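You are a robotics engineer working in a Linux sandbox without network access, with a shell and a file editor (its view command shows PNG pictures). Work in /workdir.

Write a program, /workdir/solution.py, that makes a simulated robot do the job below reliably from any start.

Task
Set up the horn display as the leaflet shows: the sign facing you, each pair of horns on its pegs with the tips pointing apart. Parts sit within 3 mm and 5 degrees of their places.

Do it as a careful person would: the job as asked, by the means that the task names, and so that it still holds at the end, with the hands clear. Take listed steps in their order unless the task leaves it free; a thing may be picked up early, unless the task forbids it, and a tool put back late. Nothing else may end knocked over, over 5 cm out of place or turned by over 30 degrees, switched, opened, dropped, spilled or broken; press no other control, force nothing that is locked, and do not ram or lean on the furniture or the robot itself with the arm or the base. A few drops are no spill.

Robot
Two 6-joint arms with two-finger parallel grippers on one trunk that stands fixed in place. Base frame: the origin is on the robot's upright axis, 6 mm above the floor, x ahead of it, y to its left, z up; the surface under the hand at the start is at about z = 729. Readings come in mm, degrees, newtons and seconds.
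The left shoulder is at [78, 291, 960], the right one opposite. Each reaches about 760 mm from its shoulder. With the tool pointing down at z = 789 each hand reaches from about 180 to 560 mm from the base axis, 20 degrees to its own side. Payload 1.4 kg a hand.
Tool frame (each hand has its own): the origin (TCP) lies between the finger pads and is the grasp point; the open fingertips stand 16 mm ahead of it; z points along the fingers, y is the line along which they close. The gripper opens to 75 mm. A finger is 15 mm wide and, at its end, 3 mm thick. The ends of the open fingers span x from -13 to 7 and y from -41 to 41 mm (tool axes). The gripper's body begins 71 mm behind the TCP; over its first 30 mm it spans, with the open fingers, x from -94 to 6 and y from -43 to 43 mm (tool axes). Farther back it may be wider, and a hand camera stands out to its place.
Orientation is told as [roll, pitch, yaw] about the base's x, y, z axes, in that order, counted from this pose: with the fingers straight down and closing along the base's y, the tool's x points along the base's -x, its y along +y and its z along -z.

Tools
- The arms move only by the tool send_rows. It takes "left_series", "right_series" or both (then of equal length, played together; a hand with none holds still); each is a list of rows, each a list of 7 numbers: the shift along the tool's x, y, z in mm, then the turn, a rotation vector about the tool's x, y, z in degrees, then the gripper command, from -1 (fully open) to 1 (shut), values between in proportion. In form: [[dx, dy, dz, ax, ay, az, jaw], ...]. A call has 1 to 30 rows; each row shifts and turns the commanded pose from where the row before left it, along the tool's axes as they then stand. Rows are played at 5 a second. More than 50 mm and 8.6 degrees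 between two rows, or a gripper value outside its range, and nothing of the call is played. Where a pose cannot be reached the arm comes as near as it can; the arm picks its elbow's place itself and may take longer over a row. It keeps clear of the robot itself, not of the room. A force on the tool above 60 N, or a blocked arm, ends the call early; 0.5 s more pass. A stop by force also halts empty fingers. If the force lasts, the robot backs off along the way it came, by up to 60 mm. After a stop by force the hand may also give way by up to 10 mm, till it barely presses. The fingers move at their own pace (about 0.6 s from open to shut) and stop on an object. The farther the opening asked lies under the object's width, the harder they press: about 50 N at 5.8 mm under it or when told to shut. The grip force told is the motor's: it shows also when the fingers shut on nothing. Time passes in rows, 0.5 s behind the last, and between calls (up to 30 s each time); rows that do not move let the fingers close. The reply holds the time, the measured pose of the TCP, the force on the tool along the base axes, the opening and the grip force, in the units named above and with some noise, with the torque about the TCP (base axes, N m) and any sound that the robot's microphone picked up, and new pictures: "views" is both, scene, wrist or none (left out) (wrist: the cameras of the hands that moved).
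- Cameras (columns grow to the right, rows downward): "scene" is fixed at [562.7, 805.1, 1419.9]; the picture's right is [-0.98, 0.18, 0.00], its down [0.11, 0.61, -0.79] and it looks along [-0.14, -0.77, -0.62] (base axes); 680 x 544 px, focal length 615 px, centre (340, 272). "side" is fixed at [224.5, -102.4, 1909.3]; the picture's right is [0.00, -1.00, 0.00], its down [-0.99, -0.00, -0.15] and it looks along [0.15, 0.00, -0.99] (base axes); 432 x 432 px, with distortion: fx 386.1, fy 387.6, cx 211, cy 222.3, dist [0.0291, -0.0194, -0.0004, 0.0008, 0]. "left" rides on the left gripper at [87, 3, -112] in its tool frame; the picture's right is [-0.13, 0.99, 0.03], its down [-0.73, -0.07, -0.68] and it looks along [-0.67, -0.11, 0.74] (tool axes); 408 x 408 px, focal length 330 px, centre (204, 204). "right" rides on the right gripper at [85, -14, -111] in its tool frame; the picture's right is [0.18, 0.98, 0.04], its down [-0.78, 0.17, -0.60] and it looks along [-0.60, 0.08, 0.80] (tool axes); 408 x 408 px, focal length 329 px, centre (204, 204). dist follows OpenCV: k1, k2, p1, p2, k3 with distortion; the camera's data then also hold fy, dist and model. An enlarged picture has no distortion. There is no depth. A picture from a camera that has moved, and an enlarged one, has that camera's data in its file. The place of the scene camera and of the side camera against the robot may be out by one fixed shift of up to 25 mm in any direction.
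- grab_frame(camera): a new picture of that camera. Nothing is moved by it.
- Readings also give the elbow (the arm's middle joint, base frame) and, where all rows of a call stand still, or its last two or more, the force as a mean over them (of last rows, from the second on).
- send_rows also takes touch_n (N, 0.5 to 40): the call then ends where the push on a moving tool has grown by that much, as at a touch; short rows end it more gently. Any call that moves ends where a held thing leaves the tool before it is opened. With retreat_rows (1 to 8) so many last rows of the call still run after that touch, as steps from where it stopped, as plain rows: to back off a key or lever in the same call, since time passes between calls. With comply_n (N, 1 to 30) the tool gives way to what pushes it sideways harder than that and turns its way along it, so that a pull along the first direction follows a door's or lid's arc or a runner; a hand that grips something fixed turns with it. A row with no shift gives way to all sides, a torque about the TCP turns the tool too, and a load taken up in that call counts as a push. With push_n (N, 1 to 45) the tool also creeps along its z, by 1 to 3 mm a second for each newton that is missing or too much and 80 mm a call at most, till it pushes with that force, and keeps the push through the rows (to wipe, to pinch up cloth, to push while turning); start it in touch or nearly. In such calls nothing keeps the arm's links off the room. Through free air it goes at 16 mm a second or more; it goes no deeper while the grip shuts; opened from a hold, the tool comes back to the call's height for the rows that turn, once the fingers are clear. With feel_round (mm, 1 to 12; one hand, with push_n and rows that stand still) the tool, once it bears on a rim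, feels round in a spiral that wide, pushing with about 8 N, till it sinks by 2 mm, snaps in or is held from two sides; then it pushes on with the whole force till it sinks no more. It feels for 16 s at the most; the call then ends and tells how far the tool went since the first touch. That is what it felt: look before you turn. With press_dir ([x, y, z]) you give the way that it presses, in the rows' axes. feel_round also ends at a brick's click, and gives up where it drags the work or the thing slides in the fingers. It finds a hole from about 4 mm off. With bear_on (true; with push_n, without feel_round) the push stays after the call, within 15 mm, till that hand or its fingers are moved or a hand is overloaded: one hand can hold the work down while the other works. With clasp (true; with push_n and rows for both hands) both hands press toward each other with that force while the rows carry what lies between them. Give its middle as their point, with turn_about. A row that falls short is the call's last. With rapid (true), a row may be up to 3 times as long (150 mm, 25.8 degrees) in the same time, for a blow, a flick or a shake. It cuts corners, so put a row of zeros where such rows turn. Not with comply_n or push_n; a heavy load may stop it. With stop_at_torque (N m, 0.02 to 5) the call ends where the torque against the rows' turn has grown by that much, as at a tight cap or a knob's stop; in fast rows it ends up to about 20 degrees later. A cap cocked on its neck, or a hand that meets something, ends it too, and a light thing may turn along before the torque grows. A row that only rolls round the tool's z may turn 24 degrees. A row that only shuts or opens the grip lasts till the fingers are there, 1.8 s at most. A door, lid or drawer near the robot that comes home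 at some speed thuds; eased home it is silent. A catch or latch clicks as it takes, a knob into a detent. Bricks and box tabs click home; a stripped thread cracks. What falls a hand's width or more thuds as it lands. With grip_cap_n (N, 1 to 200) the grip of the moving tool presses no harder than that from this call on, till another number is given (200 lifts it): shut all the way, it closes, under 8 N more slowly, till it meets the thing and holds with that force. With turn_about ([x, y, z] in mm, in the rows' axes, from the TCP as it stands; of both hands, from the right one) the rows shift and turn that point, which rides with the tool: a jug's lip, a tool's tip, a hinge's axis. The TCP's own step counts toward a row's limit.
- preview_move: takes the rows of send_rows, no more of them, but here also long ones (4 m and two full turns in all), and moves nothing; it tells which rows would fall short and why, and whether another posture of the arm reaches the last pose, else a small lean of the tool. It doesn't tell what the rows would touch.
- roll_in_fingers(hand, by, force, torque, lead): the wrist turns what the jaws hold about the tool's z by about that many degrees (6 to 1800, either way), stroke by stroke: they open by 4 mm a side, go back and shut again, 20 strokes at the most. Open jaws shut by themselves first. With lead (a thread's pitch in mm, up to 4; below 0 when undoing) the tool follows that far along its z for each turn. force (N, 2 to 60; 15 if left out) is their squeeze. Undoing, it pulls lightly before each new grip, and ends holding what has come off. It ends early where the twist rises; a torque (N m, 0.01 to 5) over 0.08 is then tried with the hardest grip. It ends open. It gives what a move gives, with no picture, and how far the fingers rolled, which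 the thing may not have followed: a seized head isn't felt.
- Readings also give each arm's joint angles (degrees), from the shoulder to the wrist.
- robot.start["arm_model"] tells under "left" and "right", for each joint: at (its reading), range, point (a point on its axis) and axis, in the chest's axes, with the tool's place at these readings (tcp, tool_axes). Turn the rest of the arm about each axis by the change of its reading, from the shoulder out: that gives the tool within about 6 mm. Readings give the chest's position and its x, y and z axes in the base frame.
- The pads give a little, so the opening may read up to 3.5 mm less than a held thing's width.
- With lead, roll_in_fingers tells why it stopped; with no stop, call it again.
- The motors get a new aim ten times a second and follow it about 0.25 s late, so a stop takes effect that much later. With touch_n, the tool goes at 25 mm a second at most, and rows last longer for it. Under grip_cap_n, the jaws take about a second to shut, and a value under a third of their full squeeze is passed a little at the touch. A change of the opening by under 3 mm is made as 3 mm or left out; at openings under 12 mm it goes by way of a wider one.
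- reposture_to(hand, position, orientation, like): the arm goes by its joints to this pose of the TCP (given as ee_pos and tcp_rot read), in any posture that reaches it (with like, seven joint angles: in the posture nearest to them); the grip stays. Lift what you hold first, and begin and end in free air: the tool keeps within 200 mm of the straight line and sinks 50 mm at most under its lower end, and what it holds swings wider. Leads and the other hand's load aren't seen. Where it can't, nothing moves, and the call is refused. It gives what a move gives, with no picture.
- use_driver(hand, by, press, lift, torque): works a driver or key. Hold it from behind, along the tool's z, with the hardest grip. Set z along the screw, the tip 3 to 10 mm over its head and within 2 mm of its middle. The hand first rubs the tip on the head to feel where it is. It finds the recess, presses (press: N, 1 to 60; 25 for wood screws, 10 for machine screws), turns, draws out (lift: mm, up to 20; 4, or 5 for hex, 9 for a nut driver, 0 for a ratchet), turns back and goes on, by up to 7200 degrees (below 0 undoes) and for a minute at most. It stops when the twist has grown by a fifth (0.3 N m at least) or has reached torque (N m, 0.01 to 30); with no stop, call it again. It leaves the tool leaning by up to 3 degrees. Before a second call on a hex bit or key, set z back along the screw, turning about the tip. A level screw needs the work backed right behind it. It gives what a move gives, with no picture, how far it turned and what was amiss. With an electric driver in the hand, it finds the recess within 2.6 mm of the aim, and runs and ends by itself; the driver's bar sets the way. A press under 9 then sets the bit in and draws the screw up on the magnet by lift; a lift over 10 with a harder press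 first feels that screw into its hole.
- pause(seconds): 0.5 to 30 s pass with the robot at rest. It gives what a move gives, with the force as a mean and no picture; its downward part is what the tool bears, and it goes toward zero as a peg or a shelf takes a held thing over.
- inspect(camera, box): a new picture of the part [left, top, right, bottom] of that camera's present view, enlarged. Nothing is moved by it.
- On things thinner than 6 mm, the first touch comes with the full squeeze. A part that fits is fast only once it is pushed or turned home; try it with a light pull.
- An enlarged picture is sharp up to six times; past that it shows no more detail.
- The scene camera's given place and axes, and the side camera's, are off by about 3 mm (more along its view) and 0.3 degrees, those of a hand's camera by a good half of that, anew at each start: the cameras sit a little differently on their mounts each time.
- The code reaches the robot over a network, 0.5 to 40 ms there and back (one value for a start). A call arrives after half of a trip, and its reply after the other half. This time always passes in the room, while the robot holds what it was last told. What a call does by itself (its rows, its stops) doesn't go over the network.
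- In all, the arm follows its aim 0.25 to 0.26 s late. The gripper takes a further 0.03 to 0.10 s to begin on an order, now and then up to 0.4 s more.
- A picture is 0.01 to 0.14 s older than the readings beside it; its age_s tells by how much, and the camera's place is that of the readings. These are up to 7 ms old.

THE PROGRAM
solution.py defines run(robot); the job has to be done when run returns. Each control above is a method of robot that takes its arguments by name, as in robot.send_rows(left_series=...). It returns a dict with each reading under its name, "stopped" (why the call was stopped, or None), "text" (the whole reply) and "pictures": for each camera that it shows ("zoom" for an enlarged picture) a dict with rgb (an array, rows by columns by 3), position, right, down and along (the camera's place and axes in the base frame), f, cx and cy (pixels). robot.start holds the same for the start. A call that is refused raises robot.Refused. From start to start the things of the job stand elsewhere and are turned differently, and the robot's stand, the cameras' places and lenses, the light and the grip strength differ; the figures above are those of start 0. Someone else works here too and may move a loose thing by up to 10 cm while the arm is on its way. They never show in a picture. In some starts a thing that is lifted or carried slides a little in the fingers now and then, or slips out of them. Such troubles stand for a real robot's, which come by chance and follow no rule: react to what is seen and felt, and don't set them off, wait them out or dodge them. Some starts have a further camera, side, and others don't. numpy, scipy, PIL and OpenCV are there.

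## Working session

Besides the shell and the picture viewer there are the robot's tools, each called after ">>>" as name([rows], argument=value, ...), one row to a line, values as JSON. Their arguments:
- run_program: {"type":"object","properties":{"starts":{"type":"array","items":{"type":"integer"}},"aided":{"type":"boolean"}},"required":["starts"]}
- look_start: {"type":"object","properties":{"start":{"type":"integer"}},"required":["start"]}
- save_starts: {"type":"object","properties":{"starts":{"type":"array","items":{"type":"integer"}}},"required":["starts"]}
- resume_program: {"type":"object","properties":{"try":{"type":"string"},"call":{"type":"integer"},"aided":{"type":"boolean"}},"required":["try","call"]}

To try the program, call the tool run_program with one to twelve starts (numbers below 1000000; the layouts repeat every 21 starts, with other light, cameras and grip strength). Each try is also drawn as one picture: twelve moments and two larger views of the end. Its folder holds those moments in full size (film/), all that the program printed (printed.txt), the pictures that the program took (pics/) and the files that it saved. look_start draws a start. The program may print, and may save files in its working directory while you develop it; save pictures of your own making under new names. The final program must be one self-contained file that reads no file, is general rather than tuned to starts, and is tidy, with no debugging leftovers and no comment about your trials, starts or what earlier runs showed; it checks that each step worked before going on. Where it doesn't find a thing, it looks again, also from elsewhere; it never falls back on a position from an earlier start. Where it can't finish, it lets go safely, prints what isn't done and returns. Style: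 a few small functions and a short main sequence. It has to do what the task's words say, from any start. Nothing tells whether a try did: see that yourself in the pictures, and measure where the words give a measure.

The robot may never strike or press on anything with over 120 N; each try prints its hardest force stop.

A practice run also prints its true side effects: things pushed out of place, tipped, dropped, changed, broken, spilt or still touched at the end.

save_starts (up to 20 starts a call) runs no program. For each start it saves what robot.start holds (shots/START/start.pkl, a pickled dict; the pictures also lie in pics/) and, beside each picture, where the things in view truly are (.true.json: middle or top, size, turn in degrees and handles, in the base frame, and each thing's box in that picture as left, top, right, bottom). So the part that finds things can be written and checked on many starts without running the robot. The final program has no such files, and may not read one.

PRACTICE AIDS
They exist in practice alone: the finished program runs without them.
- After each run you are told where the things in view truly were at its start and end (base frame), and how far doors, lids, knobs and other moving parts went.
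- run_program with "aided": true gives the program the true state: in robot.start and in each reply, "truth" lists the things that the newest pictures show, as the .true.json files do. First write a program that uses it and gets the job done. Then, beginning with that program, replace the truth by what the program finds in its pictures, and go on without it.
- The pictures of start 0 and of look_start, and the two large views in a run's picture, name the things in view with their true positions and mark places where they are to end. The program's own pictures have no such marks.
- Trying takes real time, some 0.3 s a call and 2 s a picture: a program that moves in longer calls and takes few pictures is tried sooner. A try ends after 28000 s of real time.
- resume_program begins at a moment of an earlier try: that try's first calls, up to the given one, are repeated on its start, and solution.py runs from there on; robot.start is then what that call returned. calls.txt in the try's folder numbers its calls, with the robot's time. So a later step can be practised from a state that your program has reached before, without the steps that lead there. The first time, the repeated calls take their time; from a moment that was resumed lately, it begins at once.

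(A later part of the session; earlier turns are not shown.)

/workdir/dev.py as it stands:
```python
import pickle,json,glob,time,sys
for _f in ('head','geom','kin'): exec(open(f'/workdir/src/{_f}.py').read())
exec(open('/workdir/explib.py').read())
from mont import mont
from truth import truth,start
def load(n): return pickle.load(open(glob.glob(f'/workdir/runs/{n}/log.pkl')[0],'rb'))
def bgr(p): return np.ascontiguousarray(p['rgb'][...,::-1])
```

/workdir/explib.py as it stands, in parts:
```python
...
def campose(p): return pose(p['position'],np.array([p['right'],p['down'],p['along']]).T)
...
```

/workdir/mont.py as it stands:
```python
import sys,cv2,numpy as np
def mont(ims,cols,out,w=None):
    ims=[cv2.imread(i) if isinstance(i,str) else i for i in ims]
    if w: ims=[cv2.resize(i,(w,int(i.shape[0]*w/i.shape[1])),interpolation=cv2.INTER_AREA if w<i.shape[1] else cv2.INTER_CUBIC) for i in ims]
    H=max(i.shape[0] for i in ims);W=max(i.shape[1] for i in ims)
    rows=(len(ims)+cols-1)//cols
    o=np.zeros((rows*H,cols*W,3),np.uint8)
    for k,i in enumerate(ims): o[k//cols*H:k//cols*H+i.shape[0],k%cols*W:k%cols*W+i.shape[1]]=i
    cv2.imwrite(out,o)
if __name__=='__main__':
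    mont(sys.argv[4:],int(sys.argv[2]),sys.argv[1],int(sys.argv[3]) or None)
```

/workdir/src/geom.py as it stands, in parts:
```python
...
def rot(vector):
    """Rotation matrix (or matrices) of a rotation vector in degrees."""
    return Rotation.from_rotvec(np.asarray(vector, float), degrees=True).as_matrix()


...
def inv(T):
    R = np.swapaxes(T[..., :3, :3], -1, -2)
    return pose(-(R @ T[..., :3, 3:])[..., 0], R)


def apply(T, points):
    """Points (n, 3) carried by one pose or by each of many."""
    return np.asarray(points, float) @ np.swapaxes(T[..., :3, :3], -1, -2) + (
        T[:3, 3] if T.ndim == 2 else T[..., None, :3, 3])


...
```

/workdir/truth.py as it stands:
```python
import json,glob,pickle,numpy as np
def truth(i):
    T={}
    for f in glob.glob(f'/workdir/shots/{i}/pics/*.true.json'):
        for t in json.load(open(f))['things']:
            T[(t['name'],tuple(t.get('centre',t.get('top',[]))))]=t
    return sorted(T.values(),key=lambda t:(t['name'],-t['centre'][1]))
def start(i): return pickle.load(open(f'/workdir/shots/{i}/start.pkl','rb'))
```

View /workdir/tmp/m.jpg

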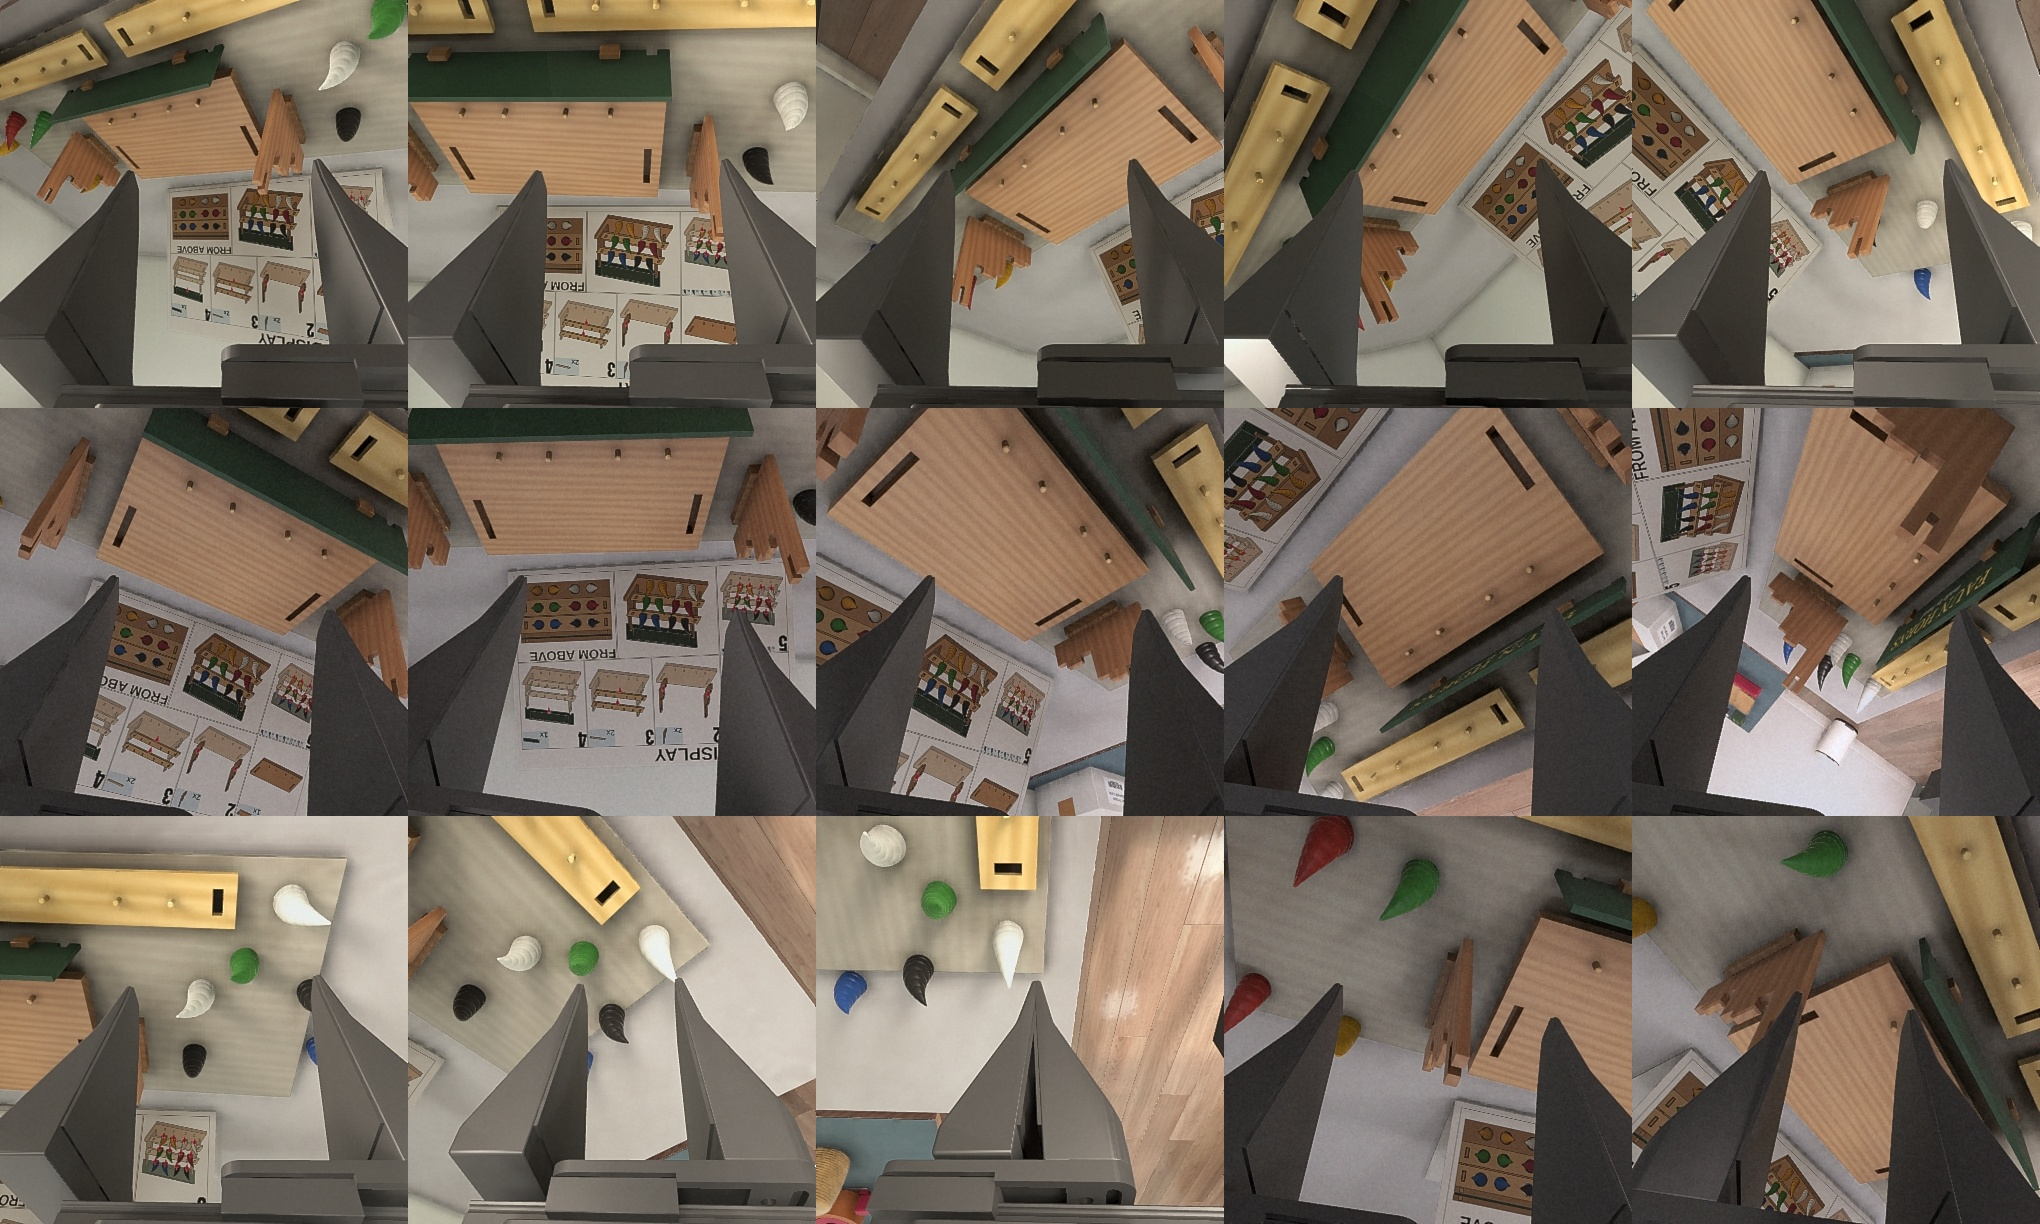

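View /workdir/tmp/m2.jpg

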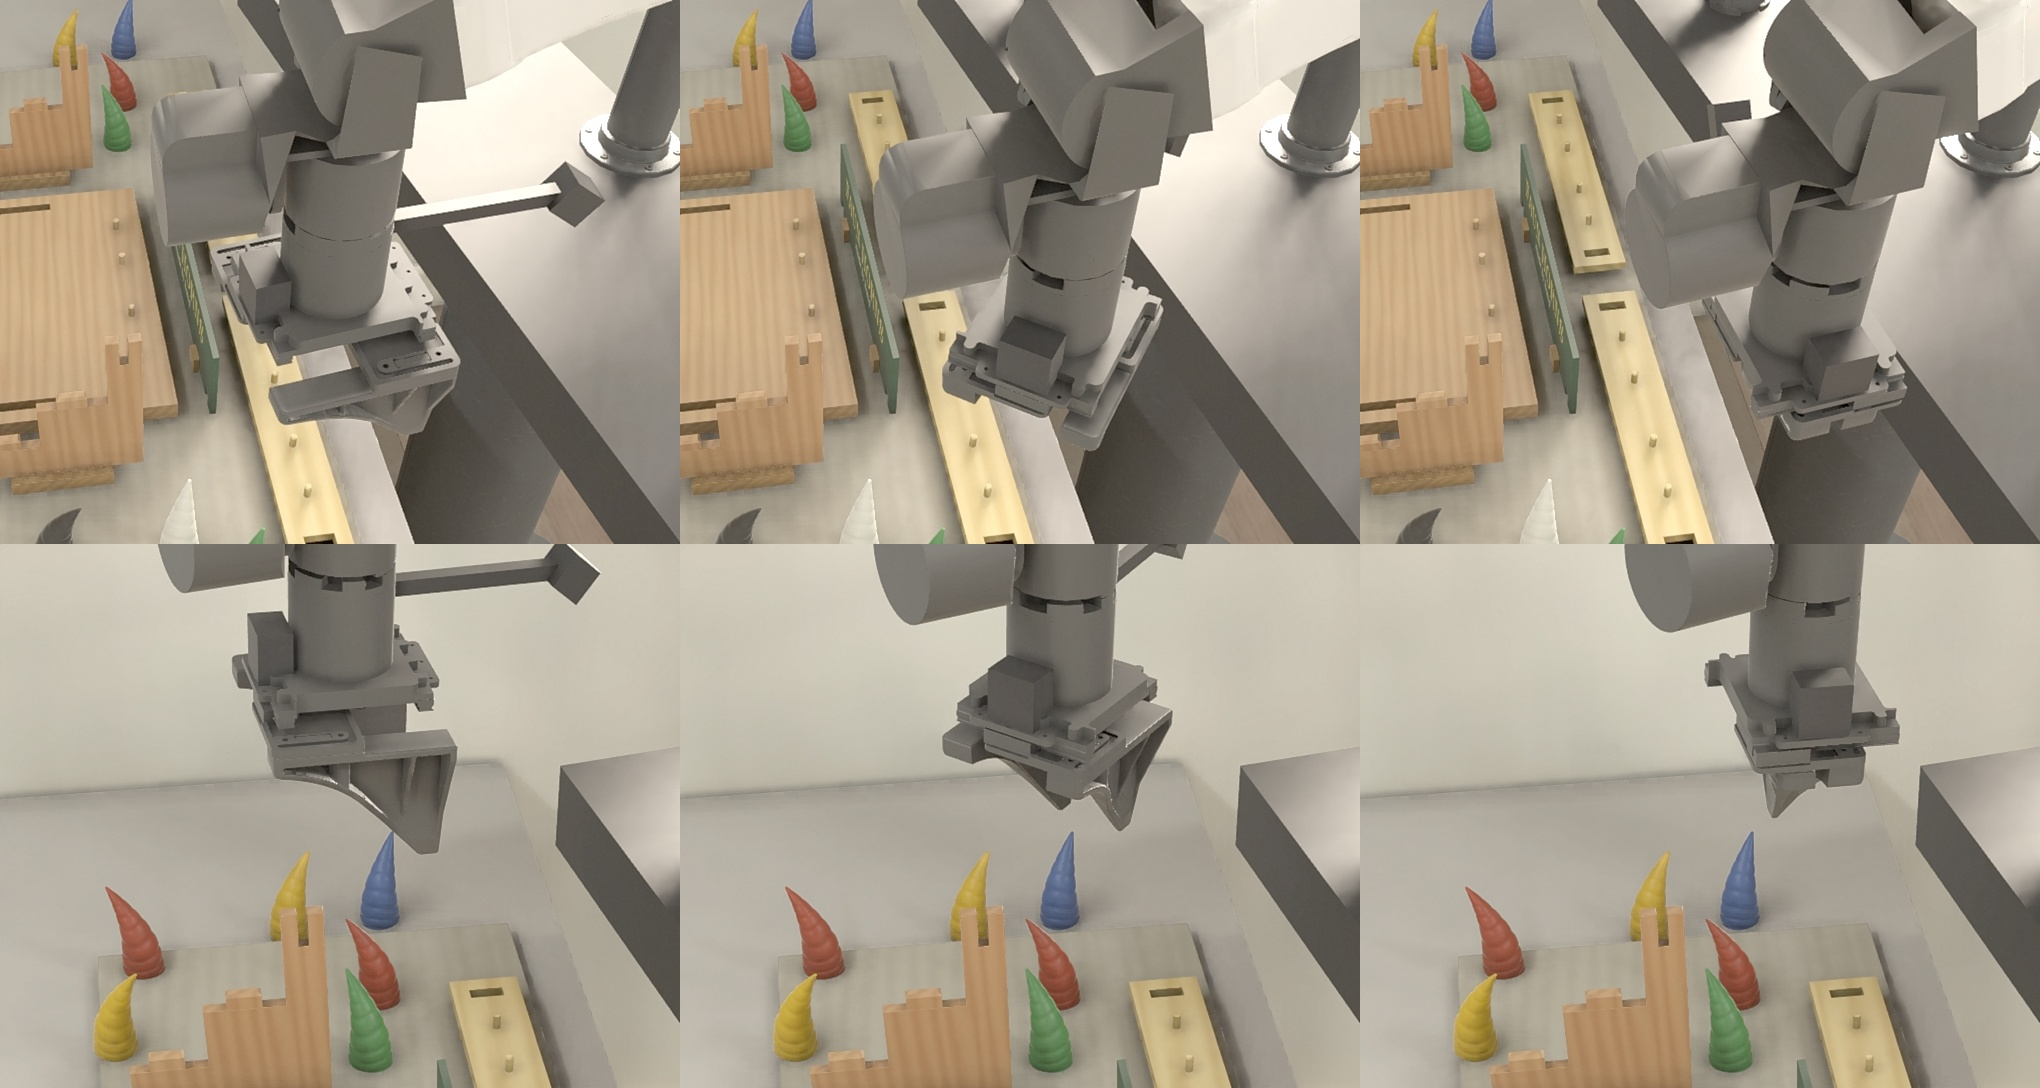

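```bash
cd /workdir; cat >> dev.py <<'E'
def proj(p,P,T=None):
    v=apply(inv(campose(p) if T is None else T),P);return v[...,:2]/v[...,2:]*p['f']+[p['cx'],p['cy']]
def rectify(p,o,u,v,ru,rv,k=4,T=None,grid=10):
    a=np.arange(ru[0],ru[1],1/k);b=np.arange(rv[1],rv[0],-1/k)
    P=o+a[None,:,None]*u+b[:,None,None]*v
    m=(proj(p,P.reshape(-1,3),T)-.5).reshape(len(b),len(a),2).astype('f4')
    im=cv2.remap(bgr(p),m[...,0],m[...,1],cv2.INTER_CUBIC)
    if grid:
      for x in range(int(np.ceil(ru[0]/grid))*grid,int(ru[1]),grid):
        X_=int((x-ru[0])*k)
        if x%(2*grid)==0: cv2.putText(im,str(x),(X_-10,12),0,.4,(255,0,0))
        for y in range(int(np.ceil(rv[0]/grid))*grid,int(rv[1]),grid):
            Y_=int((rv[1]-y)*k);cv2.circle(im,(X_,Y_),1,(255,0,0),-1)
            if y%(2*grid)==0: cv2.putText(im,str(y),(0,Y_+4),0,.4,(255,0,0))
    return im
E
python3 -c "
from dev import *
D=load('006_start4');L=D['log'];T=D['start']['truth']
R=rot(Z*(-9));u,v=R[:,0],R[:,1]
a=rectify(L[5]['pic'],np.array(T[2]['centre'])+v*4,u,Z,(-90,90),(-100,100),5)
b=rectify(L[3]['pic'],np.array(T[0]['centre'])+v*4,u,Z,(-90,90),(-100,100),5)
mont([a,b],2,'tmp/m.jpg')
a=rectify(L[10]['pic'],np.array(T[1]['centre'])-Z*1,v,-u,(-170,170),(-50,50),5)
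b=rectify(L[8]['pic'],np.array(T[4]['centre'])+u*115-Z*15,v,-u,(-170,170),(-110,110),5)
cv2.imwrite('tmp/m2.jpg',np.vstack([a,b]))
S=np.array([[t['size'] for t in truth(i) if n in t['name']][0] for i in range(21) for n in ('side','shelf','sign','horn')]).reshape(21,12)
np.set_printoptions(precision=2)
print((S/S[:,6:7]*288).mean(0));print(sorted(S[:,6]))
"
```

```text
[  8.75 132.54 158.36 288.    49.98  20.12 288.     6.    72.    31.05  38.86  65.2 ]
[np.float64(278.0), np.float64(278.0), np.float64(279.0), np.float64(279.0), np.float64(281.0), np.float64(284.0), np.float64(286.0), np.float64(286.0), np.float64(287.0), np.float64(288.0), np.float64(289.0), np.float64(289.0), np.float64(289.0), np.float64(291.0), np.float64(292.0), np.float64(293.0), np.float64(293.0), np.float64(298.0), np.float64(298.0), np.float64(299.0), np.float64(299.0)]
```

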